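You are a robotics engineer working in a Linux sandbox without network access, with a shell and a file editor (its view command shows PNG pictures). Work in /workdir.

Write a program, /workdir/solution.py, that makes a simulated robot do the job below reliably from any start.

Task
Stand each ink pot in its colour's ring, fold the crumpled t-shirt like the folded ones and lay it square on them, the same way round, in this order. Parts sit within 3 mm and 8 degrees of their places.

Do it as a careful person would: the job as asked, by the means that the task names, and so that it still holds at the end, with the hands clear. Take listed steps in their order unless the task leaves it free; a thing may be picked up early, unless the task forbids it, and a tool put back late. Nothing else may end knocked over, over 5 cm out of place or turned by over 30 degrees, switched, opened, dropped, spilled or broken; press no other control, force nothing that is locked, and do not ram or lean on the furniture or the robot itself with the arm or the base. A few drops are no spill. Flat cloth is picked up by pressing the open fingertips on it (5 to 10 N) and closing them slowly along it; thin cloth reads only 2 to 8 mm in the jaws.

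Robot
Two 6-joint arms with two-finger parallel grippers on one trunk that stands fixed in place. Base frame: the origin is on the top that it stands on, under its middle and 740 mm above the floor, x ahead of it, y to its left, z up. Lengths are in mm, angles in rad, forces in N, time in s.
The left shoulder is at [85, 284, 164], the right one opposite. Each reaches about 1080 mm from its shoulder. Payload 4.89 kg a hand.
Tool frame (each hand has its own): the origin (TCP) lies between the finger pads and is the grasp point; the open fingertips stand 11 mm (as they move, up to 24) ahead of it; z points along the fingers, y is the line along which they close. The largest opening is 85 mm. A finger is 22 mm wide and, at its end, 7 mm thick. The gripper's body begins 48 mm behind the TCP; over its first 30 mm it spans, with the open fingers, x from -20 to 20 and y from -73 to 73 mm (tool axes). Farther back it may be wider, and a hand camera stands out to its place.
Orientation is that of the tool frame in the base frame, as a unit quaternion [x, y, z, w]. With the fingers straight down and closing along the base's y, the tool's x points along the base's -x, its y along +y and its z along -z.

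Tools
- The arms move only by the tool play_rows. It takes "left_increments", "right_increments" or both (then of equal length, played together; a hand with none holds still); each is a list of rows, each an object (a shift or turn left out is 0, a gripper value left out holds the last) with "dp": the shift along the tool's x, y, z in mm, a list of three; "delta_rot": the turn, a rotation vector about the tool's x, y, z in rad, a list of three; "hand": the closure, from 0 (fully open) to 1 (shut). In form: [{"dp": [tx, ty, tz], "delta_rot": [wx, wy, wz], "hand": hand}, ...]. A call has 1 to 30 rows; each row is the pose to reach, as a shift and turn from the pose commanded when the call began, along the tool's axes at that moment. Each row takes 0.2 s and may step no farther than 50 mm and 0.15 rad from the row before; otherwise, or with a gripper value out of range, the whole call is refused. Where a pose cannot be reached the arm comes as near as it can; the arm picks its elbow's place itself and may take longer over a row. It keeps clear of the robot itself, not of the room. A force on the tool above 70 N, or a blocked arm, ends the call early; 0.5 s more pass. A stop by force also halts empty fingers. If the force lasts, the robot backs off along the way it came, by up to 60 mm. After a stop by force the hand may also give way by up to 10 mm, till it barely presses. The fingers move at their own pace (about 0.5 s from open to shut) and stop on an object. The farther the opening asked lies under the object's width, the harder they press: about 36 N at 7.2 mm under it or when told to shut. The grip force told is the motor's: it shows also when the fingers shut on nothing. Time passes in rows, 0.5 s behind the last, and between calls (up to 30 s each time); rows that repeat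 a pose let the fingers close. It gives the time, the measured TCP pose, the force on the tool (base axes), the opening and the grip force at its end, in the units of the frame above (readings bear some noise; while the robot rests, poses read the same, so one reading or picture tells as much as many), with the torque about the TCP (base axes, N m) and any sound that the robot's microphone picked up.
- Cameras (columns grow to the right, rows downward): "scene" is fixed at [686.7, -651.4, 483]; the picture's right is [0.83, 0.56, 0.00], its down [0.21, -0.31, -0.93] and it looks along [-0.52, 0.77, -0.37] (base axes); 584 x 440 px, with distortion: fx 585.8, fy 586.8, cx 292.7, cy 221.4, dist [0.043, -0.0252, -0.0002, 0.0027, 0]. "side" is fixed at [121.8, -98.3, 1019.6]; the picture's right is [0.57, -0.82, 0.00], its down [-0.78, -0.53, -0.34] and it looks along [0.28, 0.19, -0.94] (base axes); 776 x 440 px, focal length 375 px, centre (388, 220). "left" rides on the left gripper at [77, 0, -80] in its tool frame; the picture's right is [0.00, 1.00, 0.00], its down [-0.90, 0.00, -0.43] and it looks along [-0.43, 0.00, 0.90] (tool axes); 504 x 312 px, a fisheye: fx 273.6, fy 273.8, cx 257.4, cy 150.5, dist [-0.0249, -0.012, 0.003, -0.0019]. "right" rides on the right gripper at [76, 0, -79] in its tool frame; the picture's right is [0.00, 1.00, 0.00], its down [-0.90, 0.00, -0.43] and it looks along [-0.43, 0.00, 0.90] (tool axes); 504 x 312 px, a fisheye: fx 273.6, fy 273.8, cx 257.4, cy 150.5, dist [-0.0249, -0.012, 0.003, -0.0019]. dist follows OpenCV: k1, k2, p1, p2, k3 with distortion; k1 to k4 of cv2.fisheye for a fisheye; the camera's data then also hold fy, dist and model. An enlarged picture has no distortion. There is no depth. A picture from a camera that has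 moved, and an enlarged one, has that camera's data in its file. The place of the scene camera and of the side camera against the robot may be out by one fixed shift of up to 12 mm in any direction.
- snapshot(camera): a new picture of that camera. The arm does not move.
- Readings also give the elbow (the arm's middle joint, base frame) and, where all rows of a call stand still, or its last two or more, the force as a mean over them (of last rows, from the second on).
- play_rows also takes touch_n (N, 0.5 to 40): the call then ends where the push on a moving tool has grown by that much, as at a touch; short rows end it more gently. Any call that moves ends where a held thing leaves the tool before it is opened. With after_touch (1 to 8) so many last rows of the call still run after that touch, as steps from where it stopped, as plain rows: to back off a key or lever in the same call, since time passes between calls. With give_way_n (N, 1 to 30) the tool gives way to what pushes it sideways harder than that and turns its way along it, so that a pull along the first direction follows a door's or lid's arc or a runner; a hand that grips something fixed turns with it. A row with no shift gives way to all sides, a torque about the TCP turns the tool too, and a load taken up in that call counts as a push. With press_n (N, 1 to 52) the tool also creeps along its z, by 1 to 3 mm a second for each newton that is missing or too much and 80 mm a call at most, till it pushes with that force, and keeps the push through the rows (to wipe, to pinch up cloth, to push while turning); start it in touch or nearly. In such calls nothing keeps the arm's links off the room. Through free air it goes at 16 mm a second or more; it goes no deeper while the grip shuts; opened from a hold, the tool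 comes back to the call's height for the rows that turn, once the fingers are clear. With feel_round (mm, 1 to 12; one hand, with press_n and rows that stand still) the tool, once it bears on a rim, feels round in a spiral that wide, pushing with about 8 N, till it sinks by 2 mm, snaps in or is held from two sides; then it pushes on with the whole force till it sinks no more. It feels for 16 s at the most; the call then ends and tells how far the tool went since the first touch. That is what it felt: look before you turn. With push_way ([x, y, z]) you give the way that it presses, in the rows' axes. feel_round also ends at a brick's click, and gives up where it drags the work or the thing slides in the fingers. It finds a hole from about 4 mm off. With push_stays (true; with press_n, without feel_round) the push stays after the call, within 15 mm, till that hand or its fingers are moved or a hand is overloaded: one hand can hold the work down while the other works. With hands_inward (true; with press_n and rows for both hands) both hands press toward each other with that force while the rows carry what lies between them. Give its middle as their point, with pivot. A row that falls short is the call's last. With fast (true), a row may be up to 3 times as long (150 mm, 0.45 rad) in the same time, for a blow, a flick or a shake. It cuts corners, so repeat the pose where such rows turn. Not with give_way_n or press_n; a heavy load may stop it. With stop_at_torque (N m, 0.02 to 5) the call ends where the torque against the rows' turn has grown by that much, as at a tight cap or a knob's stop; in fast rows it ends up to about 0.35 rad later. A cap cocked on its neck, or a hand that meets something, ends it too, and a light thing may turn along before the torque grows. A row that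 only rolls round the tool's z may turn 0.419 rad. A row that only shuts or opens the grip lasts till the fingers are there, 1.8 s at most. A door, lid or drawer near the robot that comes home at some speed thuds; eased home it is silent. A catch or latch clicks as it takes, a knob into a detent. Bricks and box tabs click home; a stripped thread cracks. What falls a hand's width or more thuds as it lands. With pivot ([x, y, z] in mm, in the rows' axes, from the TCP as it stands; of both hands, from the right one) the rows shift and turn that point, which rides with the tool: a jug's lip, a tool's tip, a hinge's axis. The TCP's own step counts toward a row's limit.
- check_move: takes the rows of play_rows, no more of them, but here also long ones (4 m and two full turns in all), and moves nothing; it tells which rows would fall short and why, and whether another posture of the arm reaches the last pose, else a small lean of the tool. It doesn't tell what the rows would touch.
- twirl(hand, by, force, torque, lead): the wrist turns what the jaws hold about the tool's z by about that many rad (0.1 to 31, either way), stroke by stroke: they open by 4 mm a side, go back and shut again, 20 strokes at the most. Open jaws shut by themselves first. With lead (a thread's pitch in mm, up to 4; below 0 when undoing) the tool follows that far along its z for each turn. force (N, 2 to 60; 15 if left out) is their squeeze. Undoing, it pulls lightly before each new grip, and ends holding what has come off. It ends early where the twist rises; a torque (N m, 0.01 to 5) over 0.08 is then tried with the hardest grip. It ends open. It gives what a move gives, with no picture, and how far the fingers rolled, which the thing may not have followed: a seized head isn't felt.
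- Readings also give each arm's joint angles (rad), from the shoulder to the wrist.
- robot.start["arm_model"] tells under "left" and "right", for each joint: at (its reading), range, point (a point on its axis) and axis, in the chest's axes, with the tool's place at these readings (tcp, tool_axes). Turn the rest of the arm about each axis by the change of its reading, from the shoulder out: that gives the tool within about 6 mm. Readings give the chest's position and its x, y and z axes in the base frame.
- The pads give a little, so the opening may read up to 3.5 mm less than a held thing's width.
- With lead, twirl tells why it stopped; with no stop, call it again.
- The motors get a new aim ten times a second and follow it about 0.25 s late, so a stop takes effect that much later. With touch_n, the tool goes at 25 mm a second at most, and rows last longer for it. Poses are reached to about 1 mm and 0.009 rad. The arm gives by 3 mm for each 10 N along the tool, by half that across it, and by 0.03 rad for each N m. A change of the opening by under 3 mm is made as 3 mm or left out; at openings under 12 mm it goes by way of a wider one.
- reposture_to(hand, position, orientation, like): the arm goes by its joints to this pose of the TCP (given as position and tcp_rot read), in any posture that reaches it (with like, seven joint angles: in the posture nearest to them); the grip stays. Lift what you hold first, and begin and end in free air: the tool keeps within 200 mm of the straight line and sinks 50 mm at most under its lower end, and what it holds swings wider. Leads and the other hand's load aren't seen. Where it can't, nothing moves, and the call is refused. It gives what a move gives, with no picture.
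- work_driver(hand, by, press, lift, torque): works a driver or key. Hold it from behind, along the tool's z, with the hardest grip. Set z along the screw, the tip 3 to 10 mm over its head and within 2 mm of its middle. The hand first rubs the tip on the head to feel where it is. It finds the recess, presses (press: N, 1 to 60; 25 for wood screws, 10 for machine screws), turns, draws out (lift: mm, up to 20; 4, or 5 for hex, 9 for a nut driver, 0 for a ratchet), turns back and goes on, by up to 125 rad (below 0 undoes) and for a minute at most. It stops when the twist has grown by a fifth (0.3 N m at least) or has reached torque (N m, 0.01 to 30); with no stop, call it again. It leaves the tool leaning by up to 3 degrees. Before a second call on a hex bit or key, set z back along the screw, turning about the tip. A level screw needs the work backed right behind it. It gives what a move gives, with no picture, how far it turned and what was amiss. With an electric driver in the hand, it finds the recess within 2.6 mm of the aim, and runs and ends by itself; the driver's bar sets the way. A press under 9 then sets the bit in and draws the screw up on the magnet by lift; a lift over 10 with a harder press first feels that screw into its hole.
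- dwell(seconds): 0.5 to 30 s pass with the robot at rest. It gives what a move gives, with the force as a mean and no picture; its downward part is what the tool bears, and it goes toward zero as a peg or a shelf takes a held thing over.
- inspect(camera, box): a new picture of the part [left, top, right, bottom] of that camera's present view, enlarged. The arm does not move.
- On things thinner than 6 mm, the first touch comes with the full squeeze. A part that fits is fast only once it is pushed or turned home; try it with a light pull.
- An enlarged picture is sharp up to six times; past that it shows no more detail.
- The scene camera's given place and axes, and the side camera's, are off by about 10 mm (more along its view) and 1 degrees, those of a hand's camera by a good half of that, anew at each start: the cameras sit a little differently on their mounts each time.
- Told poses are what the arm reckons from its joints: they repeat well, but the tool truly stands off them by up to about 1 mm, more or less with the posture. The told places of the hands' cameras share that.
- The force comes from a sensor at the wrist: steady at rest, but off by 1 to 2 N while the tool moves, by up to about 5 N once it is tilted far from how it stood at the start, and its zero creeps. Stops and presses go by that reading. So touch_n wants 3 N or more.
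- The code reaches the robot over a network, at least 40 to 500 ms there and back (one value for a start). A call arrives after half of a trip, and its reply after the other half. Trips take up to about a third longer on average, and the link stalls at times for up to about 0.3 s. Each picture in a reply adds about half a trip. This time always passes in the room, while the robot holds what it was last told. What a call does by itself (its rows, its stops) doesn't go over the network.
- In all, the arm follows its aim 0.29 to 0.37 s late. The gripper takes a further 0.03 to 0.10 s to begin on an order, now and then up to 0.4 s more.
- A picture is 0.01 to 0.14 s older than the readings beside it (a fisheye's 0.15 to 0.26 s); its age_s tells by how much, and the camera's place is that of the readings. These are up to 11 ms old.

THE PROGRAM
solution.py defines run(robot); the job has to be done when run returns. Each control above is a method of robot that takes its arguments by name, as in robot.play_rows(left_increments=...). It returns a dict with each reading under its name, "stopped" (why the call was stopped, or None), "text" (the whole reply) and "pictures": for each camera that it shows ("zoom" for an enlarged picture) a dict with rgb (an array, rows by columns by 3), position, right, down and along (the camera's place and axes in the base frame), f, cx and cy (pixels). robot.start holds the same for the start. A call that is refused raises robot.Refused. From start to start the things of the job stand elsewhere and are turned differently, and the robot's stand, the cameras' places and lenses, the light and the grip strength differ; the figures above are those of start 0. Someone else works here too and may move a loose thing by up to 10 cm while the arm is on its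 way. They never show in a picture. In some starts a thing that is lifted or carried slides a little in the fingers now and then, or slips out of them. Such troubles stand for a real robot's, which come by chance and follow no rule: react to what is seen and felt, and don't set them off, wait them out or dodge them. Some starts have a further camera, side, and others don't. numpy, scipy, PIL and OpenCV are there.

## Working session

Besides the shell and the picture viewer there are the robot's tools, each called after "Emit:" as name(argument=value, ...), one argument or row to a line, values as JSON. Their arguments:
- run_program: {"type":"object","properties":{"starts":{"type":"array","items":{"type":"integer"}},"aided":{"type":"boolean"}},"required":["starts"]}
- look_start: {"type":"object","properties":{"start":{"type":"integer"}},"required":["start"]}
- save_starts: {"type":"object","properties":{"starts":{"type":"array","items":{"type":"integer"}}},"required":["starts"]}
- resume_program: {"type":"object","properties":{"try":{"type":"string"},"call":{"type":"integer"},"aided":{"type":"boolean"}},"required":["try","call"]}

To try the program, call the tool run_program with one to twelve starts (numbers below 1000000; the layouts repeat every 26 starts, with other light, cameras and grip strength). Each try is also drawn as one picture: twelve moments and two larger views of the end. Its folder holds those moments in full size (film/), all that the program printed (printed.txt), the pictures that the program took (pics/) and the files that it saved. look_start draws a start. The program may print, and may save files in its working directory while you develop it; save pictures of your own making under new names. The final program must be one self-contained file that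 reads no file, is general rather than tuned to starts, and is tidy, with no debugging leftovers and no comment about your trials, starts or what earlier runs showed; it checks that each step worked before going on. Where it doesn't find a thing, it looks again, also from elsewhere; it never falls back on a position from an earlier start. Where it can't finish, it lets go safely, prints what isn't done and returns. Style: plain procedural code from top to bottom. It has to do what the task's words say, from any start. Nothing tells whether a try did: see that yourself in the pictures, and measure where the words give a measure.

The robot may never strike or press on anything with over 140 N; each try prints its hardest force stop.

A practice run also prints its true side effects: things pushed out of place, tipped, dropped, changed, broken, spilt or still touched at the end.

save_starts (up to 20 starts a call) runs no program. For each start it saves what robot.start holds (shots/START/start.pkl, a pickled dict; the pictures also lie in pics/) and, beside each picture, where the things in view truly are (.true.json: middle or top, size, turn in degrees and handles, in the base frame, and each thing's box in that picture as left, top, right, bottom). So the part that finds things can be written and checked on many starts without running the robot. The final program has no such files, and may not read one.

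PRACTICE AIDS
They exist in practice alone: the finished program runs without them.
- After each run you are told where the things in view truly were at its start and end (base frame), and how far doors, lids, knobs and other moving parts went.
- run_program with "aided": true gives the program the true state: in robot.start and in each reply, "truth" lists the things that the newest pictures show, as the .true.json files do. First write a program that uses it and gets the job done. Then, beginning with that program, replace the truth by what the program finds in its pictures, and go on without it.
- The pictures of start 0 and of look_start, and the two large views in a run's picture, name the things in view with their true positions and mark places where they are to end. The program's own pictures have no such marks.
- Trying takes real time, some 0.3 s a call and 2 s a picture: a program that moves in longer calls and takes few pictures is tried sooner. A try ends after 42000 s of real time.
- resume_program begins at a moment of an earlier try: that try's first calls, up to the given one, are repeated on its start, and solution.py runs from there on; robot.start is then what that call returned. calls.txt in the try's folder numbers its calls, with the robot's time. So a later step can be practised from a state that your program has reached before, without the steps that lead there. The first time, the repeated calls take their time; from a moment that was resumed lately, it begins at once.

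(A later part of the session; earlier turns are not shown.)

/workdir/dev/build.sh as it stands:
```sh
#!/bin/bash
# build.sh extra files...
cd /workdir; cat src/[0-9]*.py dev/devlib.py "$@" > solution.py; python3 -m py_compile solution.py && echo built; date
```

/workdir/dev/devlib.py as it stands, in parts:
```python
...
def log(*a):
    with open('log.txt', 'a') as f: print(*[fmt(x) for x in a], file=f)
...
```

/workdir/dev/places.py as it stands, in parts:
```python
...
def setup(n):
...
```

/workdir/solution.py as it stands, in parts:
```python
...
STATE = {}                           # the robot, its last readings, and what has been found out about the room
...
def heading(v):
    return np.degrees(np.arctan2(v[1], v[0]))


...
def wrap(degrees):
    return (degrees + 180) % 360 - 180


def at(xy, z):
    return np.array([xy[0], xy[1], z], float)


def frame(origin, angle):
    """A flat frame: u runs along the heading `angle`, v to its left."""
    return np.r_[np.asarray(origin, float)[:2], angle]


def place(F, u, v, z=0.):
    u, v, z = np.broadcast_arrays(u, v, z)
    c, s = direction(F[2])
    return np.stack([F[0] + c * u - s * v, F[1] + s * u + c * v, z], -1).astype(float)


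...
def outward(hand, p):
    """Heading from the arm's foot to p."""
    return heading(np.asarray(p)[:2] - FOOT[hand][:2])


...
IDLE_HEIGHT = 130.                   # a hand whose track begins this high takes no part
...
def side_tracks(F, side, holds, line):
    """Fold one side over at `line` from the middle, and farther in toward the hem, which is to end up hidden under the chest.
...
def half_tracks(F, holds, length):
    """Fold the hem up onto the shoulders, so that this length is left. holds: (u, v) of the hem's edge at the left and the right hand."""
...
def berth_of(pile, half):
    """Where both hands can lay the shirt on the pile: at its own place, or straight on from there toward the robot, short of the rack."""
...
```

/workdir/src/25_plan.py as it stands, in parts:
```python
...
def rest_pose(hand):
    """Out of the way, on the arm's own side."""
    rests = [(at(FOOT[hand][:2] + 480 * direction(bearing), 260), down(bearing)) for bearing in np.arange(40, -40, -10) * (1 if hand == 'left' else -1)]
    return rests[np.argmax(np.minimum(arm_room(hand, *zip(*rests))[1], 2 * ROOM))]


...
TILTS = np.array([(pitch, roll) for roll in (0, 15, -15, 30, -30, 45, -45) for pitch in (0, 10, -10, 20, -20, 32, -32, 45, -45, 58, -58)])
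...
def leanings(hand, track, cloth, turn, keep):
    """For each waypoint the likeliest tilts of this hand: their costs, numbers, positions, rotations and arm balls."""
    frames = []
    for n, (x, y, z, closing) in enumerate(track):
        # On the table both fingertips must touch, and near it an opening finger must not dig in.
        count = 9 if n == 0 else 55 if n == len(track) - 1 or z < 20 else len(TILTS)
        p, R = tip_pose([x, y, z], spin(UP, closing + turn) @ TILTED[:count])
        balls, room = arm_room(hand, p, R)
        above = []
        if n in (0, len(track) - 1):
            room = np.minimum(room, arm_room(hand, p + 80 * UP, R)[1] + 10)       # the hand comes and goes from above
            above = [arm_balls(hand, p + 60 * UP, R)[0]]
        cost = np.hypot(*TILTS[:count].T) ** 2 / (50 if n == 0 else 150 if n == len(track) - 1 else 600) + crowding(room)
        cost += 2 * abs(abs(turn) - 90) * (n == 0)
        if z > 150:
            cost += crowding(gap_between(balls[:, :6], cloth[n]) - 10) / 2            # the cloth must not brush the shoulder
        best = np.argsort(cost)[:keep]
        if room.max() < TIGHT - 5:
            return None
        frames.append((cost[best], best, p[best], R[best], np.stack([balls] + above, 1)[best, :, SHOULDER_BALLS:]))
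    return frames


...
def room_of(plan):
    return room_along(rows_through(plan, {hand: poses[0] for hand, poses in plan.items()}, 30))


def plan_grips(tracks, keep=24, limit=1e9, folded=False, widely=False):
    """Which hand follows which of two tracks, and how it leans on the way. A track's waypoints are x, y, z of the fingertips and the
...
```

View /workdir/view/a.png

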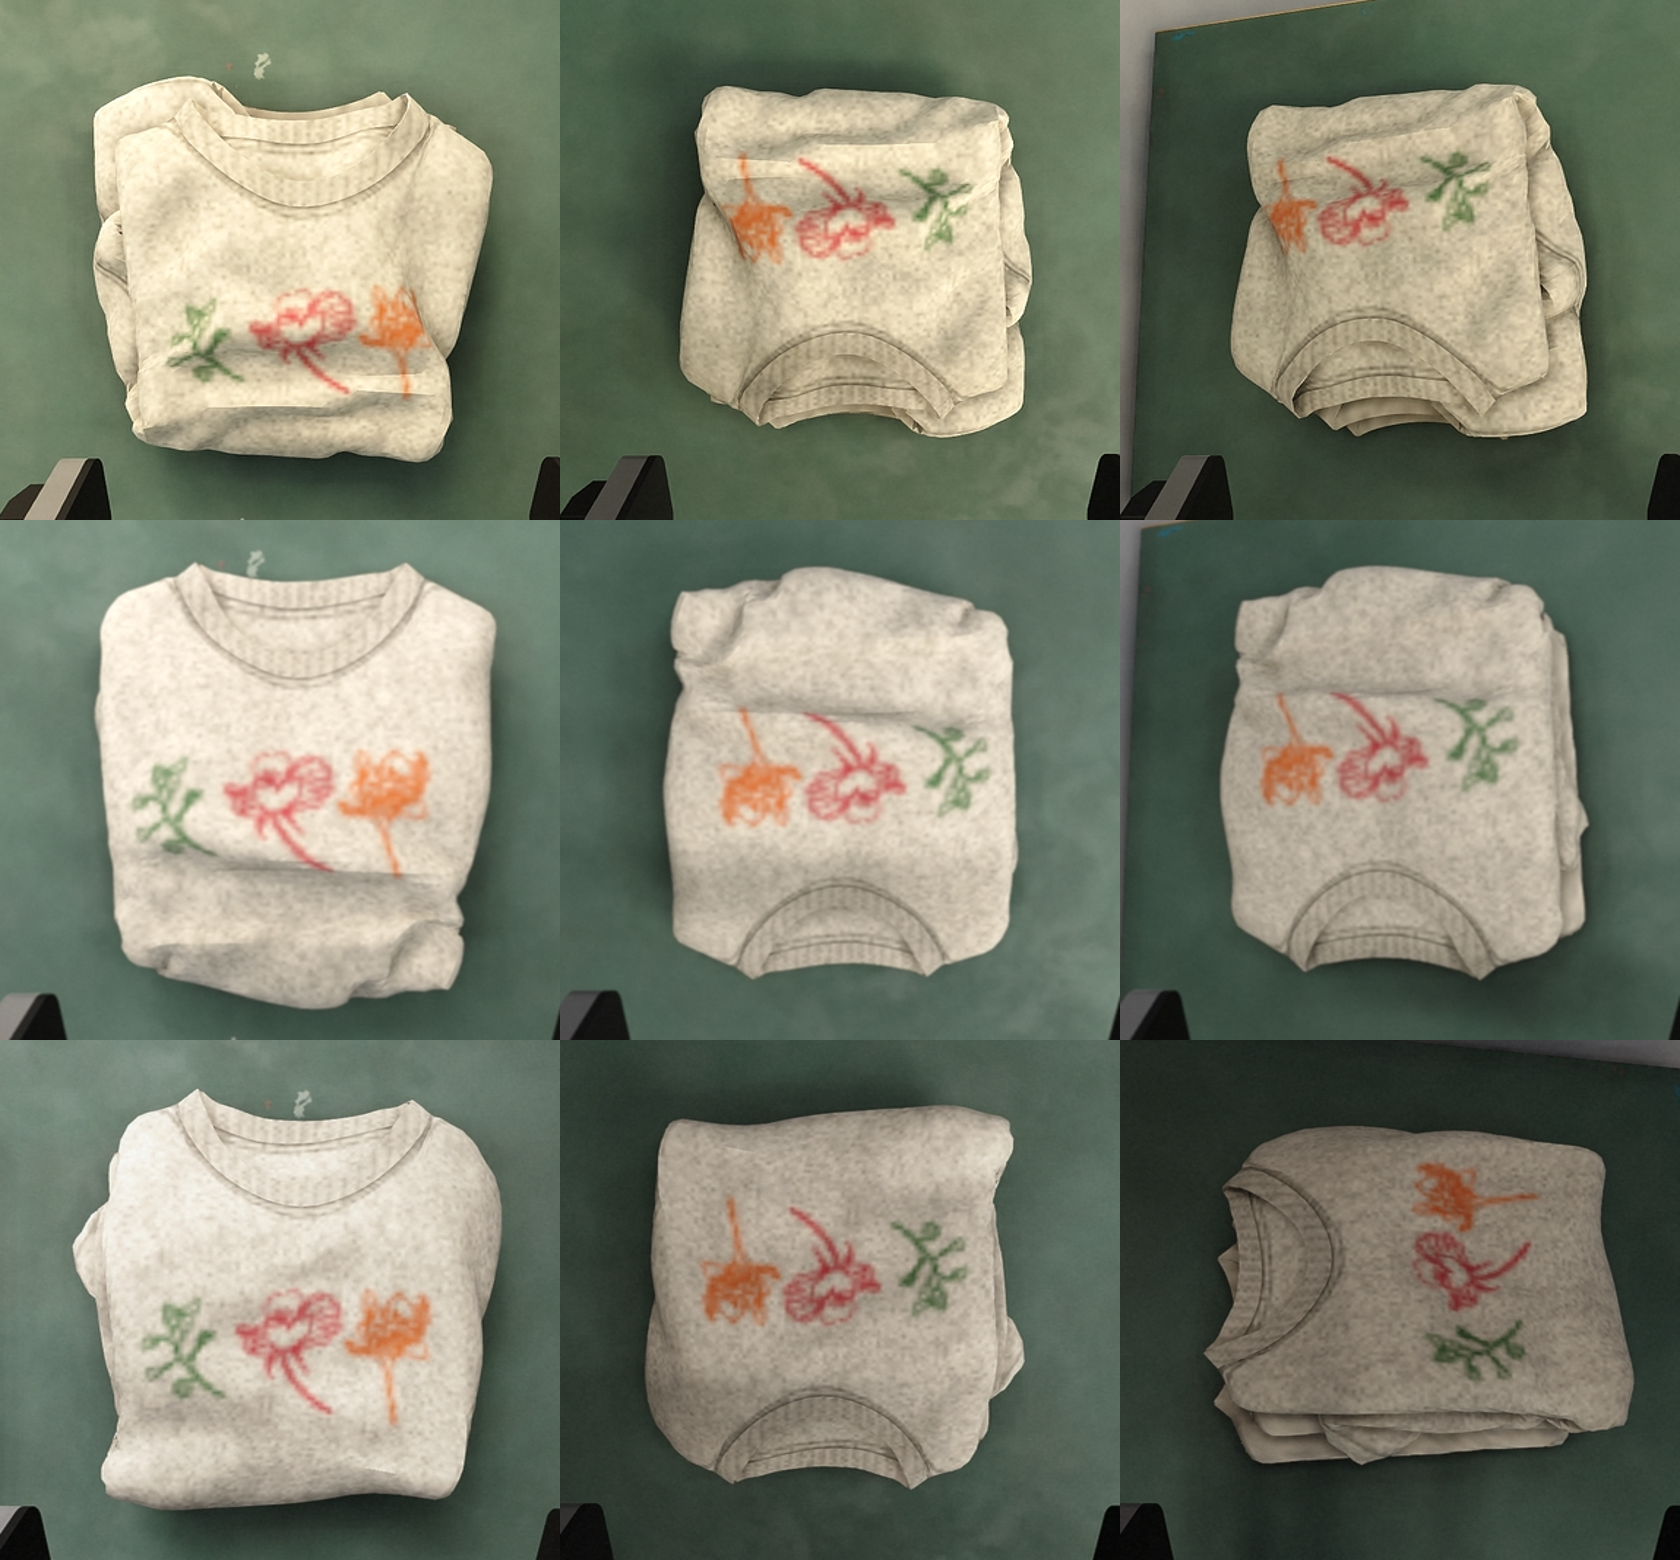

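```bash
cd /workdir; python3 - <<'EOF'
import glob,re,ast,numpy as np
for f in sorted(glob.glob('runs/039*/log.txt')+glob.glob('runs/040*/log.txt')+glob.glob('runs/038*/log.txt')+glob.glob('runs/049*/log.txt')):
    L=open(f).read().splitlines()
    k=[i for i,l in enumerate(L) if l.startswith('packet [')]
    if not k: continue
    k=k[-1]
    before=[l for l in L[:k] if l.startswith('plan ')][-1]; after=[l for l in L[k:] if l.startswith('plan ')]
    fr=[l for l in L[:k] if l.startswith('frame [')][-1]; F=ast.literal_eval(fr[6:fr.index(']')+1])
    def tl(l):
        d=ast.literal_eval(l[l.index('{'):]); return l.split()[1],[[int(np.degrees(np.arcsin(min(1,np.hypot(*p[3:])/57)))) for p in d[h]] for h in ('left','right')]
    e=[l for l in L[k:] if l.startswith('end ')]
    print(f[5:-8],int(f[14:-8])%26,[round(x) for x in F],tl(before),L[k][7:],tl(after[0]) if after else None,e[0][4:38] if e else '')
EOF
```

```text
038_start133 3 [323, -172, -90] ('56.2', [[19, 15], [31, 25]]) [-232.9, -99.0] [-12.8, 92.7] ('106.3', [[10, 0], [10, 25]]) [-108.0, -116.7] [117.3, 96.5] [10
038_start137 7 [323, -46, -97] ('112.9', [[32, 25], [0, 17]]) [-238.3, -101.2] [-11.4, 95.3] ('141.0', [[32, 0], [10, 44]]) [-119.7, -123.1] [112.8, 98.1] [10
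038_start138 8 [384, 366, 80] ('42.2', [[0, 15], [10, 10]]) [-229.0, -96.3] [-6.6, 100.1] ('133.7', [[10, 0], [32, 44]]) [-111.4, -110.9] [117.0, 101.0] [1
038_start139 9 [516, 20, -74] ('94.6', [[20, 20], [0, 0]]) [-227.0, -106.8] [-2.6, 97.4] ('65.2', [[10, 0], [10, 45]]) [-120.2, -105.3] [117.4, 100.7] [1
038_start140 10 [388, 365, 78] ('42.1', [[10, 18], [10, 17]]) [-225.2, -95.5] [2.0, 98.4] ('131.8', [[10, 10], [32, 44]]) [-114.5, -102.5] [109.0, 101.5] [1
038_start147 17 [343, -40, -95] ('113.0', [[44, 24], [10, 18]]) [-231.6, -99.2] [-10.9, 92.5] ('134.1', [[31, 0], [0, 44]]) [-120.5, -114.7] [112.3, 99.4] [10
038_start148 18 [348, -26, -92] ('107.3', [[31, 19], [10, 15]]) [-233.3, -101.1] [-7.5, 97.6] ('142.4', [[19, 0], [10, 44]]) [-119.5, -94.2] [117.4, 90.4] [109
038_start149 19 [348, -31, -95] ('82.3', [[31, 24], [10, 18]]) [-247.0, -102.1] [-13.2, 98.1] ('134.9', [[31, 0], [0, 44]]) [-117.0, -110.6] [119.3, 119.7] [1
038_start150 20 [322, -30, -97] ('114.3', [[45, 19], [10, 17]]) [-239.7, -93.5] [-14.5, 99.2] ('137.2', [[31, 0], [10, 44]]) [-119.6, -112.1] [125.2, 105.9] [1
038_start152 22 [427, 261, 30] ('282.2', [[10, 15], [20, 20]]) [-228.6, -95.5] [-13.4, 97.6] ('313.9', [[20, 15], [45, 47]]) [-104.0, -102.1] [123.6, 111.3] [1
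038_start155 25 [299, -99, -93] ('58.8', [[19, 0], [31, 19]]) [-237.5, -100.9] [-15.0, 97.2] ('139.9', [[19, 10], [0, 31]]) [-116.8, -113.3] [117.3, 91.0] [10
039_start156 0 [391, 362, 78] ('58.1', [[10, 14], [10, 17]]) [-229.1, -88.3] [-5.6, 98.0] ('142.5', [[10, 25], [32, 51]]) [-139.8, -85.7] [130.8, 176.6] [10
039_start159 3 [303, -180, -92] ('71.9', [[31, 31], [10, 17]]) [-229.2, -98.3] [-2.7, 90.5] ('109.0', [[19, 0], [0, 25]]) [-112.2, -115.4] [106.7, 93.3] [10
039_start160 4 [378, 366, 80] ('70.7', [[10, 10], [19, 35]]) [-226.4, -90.4] [1.7, 93.7] ('143.6', [[10, 25], [32, 51]]) [-147.6, -86.1] [138.1, 116.5] [10
039_start161 5 [308, -116, -90] ('101.1', [[44, 31], [19, 0]]) [-228.8, -90.0] [-12.9, 93.1] ('117.4', [[19, 0], [0, 31]]) [-110.1, -108.3] [115.4, 95.6] [10
039_start162 6 [399, 362, 77] ('39.7', [[10, 30], [10, 10]]) [-227.2, -92.1] [-0.7, 93.9] ('141.1', [[10, 17], [31, 51]]) [-137.9, -90.8] [139.4, 187.0] [10
039_start163 7 [366, 367, 81] ('40.7', [[10, 32], [19, 19]]) [-223.9, -87.4] [-0.7, 95.0] ('143.6', [[10, 0], [32, 46]]) [-114.9, -95.9] [115.6, 88.6] [108
039_start169 13 [397, 356, 77] ('38.8', [[10, 14], [19, 19]]) [-226.5, -93.3] [8.6, 92.0] ('140.4', [[10, 25], [31, 51]]) [-141.0, -96.4] [123.6, 190.1] [10
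039_start173 17 [379, 364, 79] ('47.8', [[10, 14], [10, 17]]) [-228.0, -97.1] [-4.8, 94.7] ('137.8', [[10, 0], [32, 44]]) [-120.3, -105.1] [115.4, 87.1] [10
039_start174 18 [389, 364, 78] ('59.8', [[10, 14], [10, 17]]) [-230.2, -97.3] [-10.9, 94.0] ('124.1', [[0, 0], [19, 46]]) [-125.3, -93.5] [105.5, 97.7] [109
039_start175 19 [382, 366, 78] ('67.2', [[10, 17], [19, 24]]) [-229.0, -92.9] [-8.1, 93.0] ('137.9', [[10, 0], [32, 46]]) [-122.7, -91.3] [115.9, 99.4] [109
039_start179 23 [358, 310, 89] ('57.8', [[19, 19], [10, 35]]) [-223.2, -95.4] [1.0, 97.3] ('176.0', [[10, 0], [10, 34]]) [-112.2, -102.6] [117.3, 96.3] [10
039_start180 24 [304, -90, -93] ('93.2', [[44, 31], [19, 0]]) [-233.6, -98.3] [-11.8, 93.4] ('123.0', [[19, 0], [0, 31]]) [-114.5, -125.1] [107.6, 88.5] [10
040_start185 3 [295, -181, -92] ('67.0', [[19, 15], [31, 24]]) [-224.9, -96.1] [5.6, 98.5] ('114.7', [[10, 0], [10, 25]]) 
040_start186 4 [377, 370, 80] ('33.1', [[10, 18], [10, 24]]) [-223.8, -88.7] [3.0, 95.9] ('179.2', [[19, 19], [32, 44]]) 
040_start187 5 [309, -103, -92] ('115.2', [[44, 31], [10, 10]]) [-225.5, -91.0] [-4.9, 89.3] ('119.4', [[19, 10], [0, 31]]) 
040_start206 24 [319, -100, -90] ('104.8', [[44, 31], [19, 0]]) [-234.6, -102.7] [-10.3, 95.8] ('239.8', [[10, 0], [10, 31]]) 
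040_start207 25 [292, -98, -94] ('122.0', [[19, 17], [44, 19]]) [-228.5, -91.5] [-3.8, 88.5] ('268.3', [[19, 0], [0, 31]]) 
040_start211 3 [290, -170, -92] ('57.7', [[19, 29], [31, 10]]) [-230.4, -89.4] [-2.5, 114.2] ('273.1', [[19, 25], [0, 31]]) 
040_start213 5 [328, -94, -88] ('109.0', [[44, 31], [19, 0]]) [-231.3, -94.0] [-11.5, 93.0] ('124.4', [[19, 0], [0, 31]]) 
040_start232 24 [307, -108, -92] ('102.2', [[19, 15], [44, 17]]) [-461.9, -84.6] [-23.6, 97.0] ('112.3', [[44, 31], [10, 17]]) 
040_start239 5 [322, -100, -92] ('89.1', [[10, 15], [31, 17]]) [-231.8, -92.8] [-5.6, 95.1] ('223.3', [[10, 0], [10, 31]]) 
040_start258 24 [310, -109, -91] ('98.2', [[44, 31], [10, 10]]) [-232.1, -99.2] [-10.6, 95.9] ('242.6', [[10, 0], [10, 31]]) 
049_start313 1 [622, 48, -43] ('291.4', [[31, 52], [0, 0]]) [-229.5, -94.8] [-5.7, 95.8] ('148.6', [[31, 17], [10, 20]]) [-111.4, -102.5] [114.6, 89.4] [10
049_start324 12 [410, -120, -70] ('415.7', [[31, 52], [9, 18]]) [-227.2, -95.4] [0.5, 103.6] ('71.5', [[19, 0], [9, 31]]) [-115.7, -108.6] [114.2, 104.3] [1
049_start327 15 [324, -184, -79] ('828.3', [[32, 63], [10, 14]]) [-211.1, -88.9] [25.2, 95.0] ('202.7', [[45, 0], [0, 19]]) [-113.7, -102.4] [109.0, 105.4] [1
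049_start333 21 [359, -182, -73] ('367.9', [[44, 62], [9, 9]]) [-253.3, -98.4] [-16.6, 90.8] ('97.5', [[31, 0], [9, 19]]) [-129.0, -100.7] [117.8, 98.4] [10
```

```bash
cd /workdir; cp solution.py /tmp/sol_prev.py; python3 - <<'EOF'
p='src/25_plan.py'; s=open(p).read()
s=s.replace("""        cost += 2 * abs(abs(turn) - 90) * (n == 0)
""","""        cost += 2 * abs(abs(turn) - 90) * (n == 0)
        if n == len(track) - 1 and z < 35:
            cost += np.maximum(np.hypot(*TILTS[:count].T) - 38, 0) ** 2 / 3          # fingers that lie low rake the cloth as they leave it
""")
open(p,'w').write(s)
EOF
dev/build.sh; cat > /tmp/p4.py <<'EOF'
__name__='x'; exec(open('/workdir/dev/places.py').read()); os.environ['QUIET']='1'
def desc(tr,widely=False,folded=False):
    c,plan=plan_grips(tr,12,widely=widely,folded=folded)
    if plan is None: return 9999,None
    ax=tr[0][0][3]; tl=lambda R:int(np.degrees(np.arccos(min(1,-R[2,2]))))
    d=[(int(abs(wrap(2*(heading(v[0][1][:,1])-ax))/2)),tl(v[0][1]),tl(v[-1][1])) for h,v in sorted(plan.items())]
    return int(c),int(room_of(plan)),d
if sys.argv[0].endswith('p4.py'):
  for n,f in ((2,(280,5,-70)),(2,(295,20,-70)),(12,(325,65,-70)),(12,(340,65,-40))):
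    pinches,home,half=setup(n); berth=berth_of(home,half); STATE['blocks']=[STATE['blocks'][0],(berth,half,42.)]
    F=np.array(f,float); Fc=frame(place(F,215,0),F[2]); print(n,f)
    print('  both',desc(side_tracks(Fc,-1,[(-406,160),(-110,198)],91),True))
    for u in (-380,-350,-320): print('  both',u,desc(side_tracks(Fc,-1,[(u,160),(-110,198)],91),True))
    for u,e in ((-406,160),(-380,160),(-110,198)):
        tr=side_tracks(Fc,-1,[(u,e)],91); idle=rest_pose('left')[0]
        tr[1]=[np.r_[at(idle,IDLE_HEIGHT),outward('left',idle)+90]]*len(tr[0]); print('  right alone',u,desc(tr))
    tr=half_tracks(Fc,[(-432,0),(-432,-1)],222); tr[1]=[np.r_[at(idle,IDLE_HEIGHT),outward('left',idle)+90]]*len(tr[0]); print('  half alone',desc(tr))
EOF
export OMP_NUM_THREADS=1; python3 /tmp/p4.py
```

```text
built
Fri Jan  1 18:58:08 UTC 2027
2 (280, 5, -70)
  both (597, 11, [(65, 45, 45), (0, 20, 10)])
  both -380 (729, 7, [(65, 45, 31), (0, 20, 10)])
  both -350 (936, 2, [(65, 45, 35), (0, 20, 10)])
  both -320 (1168, -2, [(65, 45, 35), (0, 20, 9)])
  right alone -406 (98, 23, [(90, 0, 0), (0, 31, 35)])
  right alone -380 (116, 20, [(90, 0, 0), (0, 20, 24)])
  right alone -110 (57, 27, [(90, 0, 0), (0, 20, 10)])
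  half alone (133, 27, [(0, 20, 10), (0, 45, 0)])
2 (295, 20, -70)
  both (435, 15, [(65, 45, 45), (0, 20, 10)])
  both -380 (510, 12, [(65, 45, 31), (0, 20, 10)])
  both -350 (619, 9, [(65, 45, 35), (0, 20, 10)])
  both -320 (820, 3, [(65, 45, 35), (0, 20, 9)])
  right alone -406 (86, 24, [(90, 0, 0), (0, 31, 35)])
  right alone -380 (49, 27, [(90, 0, 0), (0, 31, 20)])
  right alone -110 (20, 28, [(90, 0, 0), (0, 20, 10)])
  half alone (66, 31, [(0, 10, 10), (0, 45, 0)])
12 (325, 65, -70)
  both (238, 27, [(65, 45, 35), (0, 10, 0)])
  both -380 (257, 23, [(65, 45, 31), (0, 10, 0)])
  both -350 (321, 19, [(65, 45, 35), (0, 10, 0)])
  both -320 (399, 15, [(65, 45, 35), (0, 10, 0)])
  right alone -406 (85, 27, [(90, 0, 0), (0, 45, 35)])
  right alone -380 (48, 27, [(90, 0, 0), (0, 31, 31)])
  right alone -110 (3, 36, [(90, 0, 0), (0, 10, 0)])
  half alone (44, 29, [(0, 0, 0), (0, 32, 30)])
12 (340, 65, -40)
  both (502, 18, [(65, 45, 46), (0, 0, 0)])
  both -380 (371, 17, [(65, 45, 35), (0, 0, 0)])
  both -350 (404, 16, [(65, 45, 45), (0, 0, 0)])
  both -320 (404, 15, [(65, 45, 31), (0, 0, 0)])
  right alone -406 (35, 28, [(60, 0, 0), (0, 20, 31)])
  right alone -380 (13, 32, [(60, 0, 0), (0, 20, 20)])
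  right alone -110 (0, 66, [(60, 0, 0), (0, 0, 0)])
  half alone (356, 12, [(30, 31, 9), (0, 32, 0)])
```

```bash
cd /workdir; for f in runs/038*/log.txt runs/039*/log.txt runs/040*/log.txt runs/049*/log.txt; do echo -n "$(echo $f | cut -c6-17): "; grep "flat? hem" $f | awk '{printf "%s ", $3}'; echo -n "| "; done; echo; for s in 314 333 327; do echo $s; awk '/^plan 243.5|^plan 468.8|^plan 211.4|^plan 334.5|^plan 316.2/{n=9} n>0{print; n--}' runs/049_start$s/log.txt | grep -E "^plan|#" | cut -c1-200; done
```

```text
038_start133: -432.4 | 038_start136: | 038_start137: -436.3 | 038_start138: -432.5 | 038_start139: -429.9 | 038_start140: -438.3 | 038_start147: -428.6 | 038_start148: -419.2 | 038_start149: -418.5 | 038_start150: -426.7 | 038_start152: -429.8 | 038_start155: -428.5 | 039_start156: -430.9 | 039_start159: -431.3 | 039_start160: -441.3 | 039_start161: -432.4 | 039_start162: -426.8 | 039_start163: -425.6 | 039_start169: -419.1 | 039_start173: -427.0 | 039_start174: -431.8 | 039_start175: -438.8 | 039_start179: -435.0 | 039_start180: -425.8 | 040_start182: | 040_start185: -429.0 | 040_start186: -429.9 | 040_start187: -423.0 | 040_start206: -417.1 | 040_start207: -428.8 | 040_start211: -426.4 | 040_start213: -426.1 | 040_start232: -417.8 | 040_start237: | 040_start239: -440.1 | 040_start258: -427.4 | 049_start313: -421.1 | 049_start314: -340.8 -384.8 | 049_start324: -425.2 | 049_start327: -429.6 | 049_start328: -431.6 | 049_start333: -387.0 -428.0 | 
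314
plan 243.5 {'left': [[413, 178, 26, -9, -4], [348, 246, 39, -14, 11]], 'right': [[163, 57, 27, -18, -8], [95, 148, 37, -26, 21]]}
  #98 t=292.7 real=713 rows=11  l:[413, 178, 76] e=1 F=[0.6, -0.2, 0.4]  w=33.7 r:[162, 58, 77] e=0 F=[0.3, 0.1, 0.0]  w=34.4  
  #100 t=295.5 real=723 rows=5  l:[413, 179, 27] e=1 F=[0.0, -0.5, 1.6]  w=2.2 r:[164, 58, 29] e=2 F=[0.5, -1.3, 6.2]  w=3.0  
  #101 t=302.4 real=795 rows=29  l:[465, -57, 374] e=1 F=[-0.4, -1.1, 0.8]  w=2.2 r:[215, -167, 378] e=1 F=[0.2, -0.4, -0.1]  w=3.0  
  #102 t=306.3 real=844 rows=13  l:[347, 246, 39] e=1 F=[0.3, -0.4, 1.0]  w=2.2 r:[94, 147, 37] e=1 F=[1.3, -0.8, -0.3]  w=3.0  
  #103 t=308.0 real=862 rows=1  l:[347, 246, 39] e=0 F=[0.3, -0.3, 1.1]  w=40.3 r:[94, 148, 38] e=0 F=[0.7, -0.2, 1.3]  w=39.6  
plan 468.8 {'left': [[346, 251, 27, -19, 0], [346, 244, 39, -10, 15]], 'right': [[100, 151, 25, -40, -1], [97, 150, 39, -29, 15]]}
  #107 t=317.6 real=879 rows=10  l:[345, 251, 76] e=1 F=[0.4, -0.3, 0.8]  w=34.4 r:[100, 149, 75] e=2 F=[0.2, 0.0, -0.1]  w=33.7  
  #109 t=321.0 real=905 rows=5  l:[346, 251, 28] e=1 F=[0.2, -1.0, 1.1]  w=3.0 r:[100, 152, 27] e=1 F=[0.1, 0.2, 1.8]  w=3.3  
  #110 t=328.8 real=1002 rows=29  l:[499, -129, 424] e=1 F=[-1.0, -1.9, 0.1]  w=3.0 r:[241, -239, 430] e=1 F=[0.6, -0.4, -0.5]  w=3.3  
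  #111 t=334.0 real=1061 rows=16  l:[346, 244, 38] e=1 F=[0.5, -0.2, 0.4]  w=3.0 r:[97, 150, 40] e=1 F=[0.4, -0.3, -0.7]  w=3.3  
  #112 t=335.5 real=1073 rows=1  l:[345, 245, 38] e=1 F=[0.5, -0.1, 0.6]  w=40.0 r:[97, 150, 40] e=0 F=[0.6, -0.2, -0.2]  w=40.3  
333
plan 211.4 {'left': [[380, 183, 24, 0, 0], [350, 238, 40, -18, -7]], 'right': [[150, 61, 26, -9, -5], [95, 133, 37, -26, 21]]}
  #99 t=244.3 real=640 rows=11  l:[380, 184, 74] e=1 F=[0.3, 0.7, 0.5]  w=34.0 r:[149, 60, 76] e=1 F=[0.0, 0.1, 0.2]  w=34.0  
  #101 t=246.9 real=656 rows=5  l:[380, 182, 29] e=3 F=[0.1, -1.0, 9.7]  w=2.8 r:[151, 62, 30] e=3 F=[0.9, -1.4, 5.8]  w=0.8  
  #102 t=248.6 real=673 rows=2  r:[149, 60, 54] e=3 F=[0.0, -0.2, -0.5]  w=41.5  
  #103 t=250.9 real=696 rows=5  r:[151, 62, 29] e=4 F=[1.4, -1.9, 8.5]  w=2.0  
  #104 t=257.5 real=742 rows=29  l:[464, -74, 368] e=5 F=[3.3, -0.5, 1.9]  w=2.8 r:[217, -183, 376] e=4 F=[1.1, 0.0, -0.4]  w=2.0  
plan 334.5 {'left': [[343, 242, 27, -18, -6], [350, 238, 40, -18, -7]], 'right': [[113, 156, 25, -40, 1], [97, 135, 39, -29, 15]]}
  #110 t=274.5 real=819 rows=29  l:[344, 243, 75] e=2 F=[0.9, -0.3, -0.2]  w=33.5 r:[214, 96, 264] e=1 F=[0.6, -0.2, 0.3]  w=34.0  
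  #111 t=276.2 real=821 rows=5  l:[343, 242, 77] e=1 F=[1.2, -0.5, -0.6]  w=33.5 r:[113, 155, 75] e=1 F=[0.7, -0.5, -0.1]  w=34.0  
  #113 t=278.2 real=835 rows=5  l:[344, 241, 28] e=1 F=[0.8, -1.4, 3.3]  w=2.5 r:[114, 157, 29] e=3 F=[-0.1, -1.5, 7.4]  w=3.2  
  #114 t=284.9 real=914 rows=29  l:[506, -176, 443] e=1 F=[3.4, -0.3, 1.6]  w=2.5 r:[252, -293, 448] e=5 F=[0.5, 0.2, -0.2]  w=3.2  
  #115 t=289.0 real=956 rows=16  l:[349, 237, 39] e=2 F=[1.0, -1.0, -0.4]  w=2.5 r:[97, 136, 41] e=2 F=[0.2, -0.5, -0.4]  w=2.8  
327
plan 316.2 {'left': [[390, 230, 26, -9, -5], [363, 246, 39, -14, 11]], 'right': [[159, 103, 27, -17, -9], [110, 148, 37, -26, 21]]}
  #98 t=264.4 real=676 rows=10  l:[392, 230, 76] e=1 F=[0.2, 0.0, 0.0]  w=34.0 r:[160, 104, 77] e=1 F=[0.8, 0.8, -0.8]  w=33.6  
  #100 t=267.1 real=693 rows=5  l:[390, 230, 28] e=1 F=[0.2, -0.4, 1.4]  w=2.1 r:[160, 104, 29] e=1 F=[1.2, 0.8, 0.5]  w=2.9  
  #101 t=273.8 real=743 rows=29  l:[507, -122, 425] e=2 F=[1.1, -1.5, 0.5]  w=2.1 r:[256, -235, 430] e=2 F=[1.8, 0.8, -1.6]  w=2.9  
  #102 t=277.7 real=792 rows=15  l:[362, 246, 40] e=2 F=[-0.2, -0.2, 0.8]  w=2.1 r:[107, 149, 39] e=4 F=[2.4, -1.3, -0.9]  w=2.9  
  #103 t=279.1 real=811 rows=1  l:[362, 246, 40] e=0 F=[-0.3, 0.3, 0.7]  w=40.1 r:[107, 149, 39] e=0 F=[2.4, -1.1, -0.9]  w=39.5  
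```

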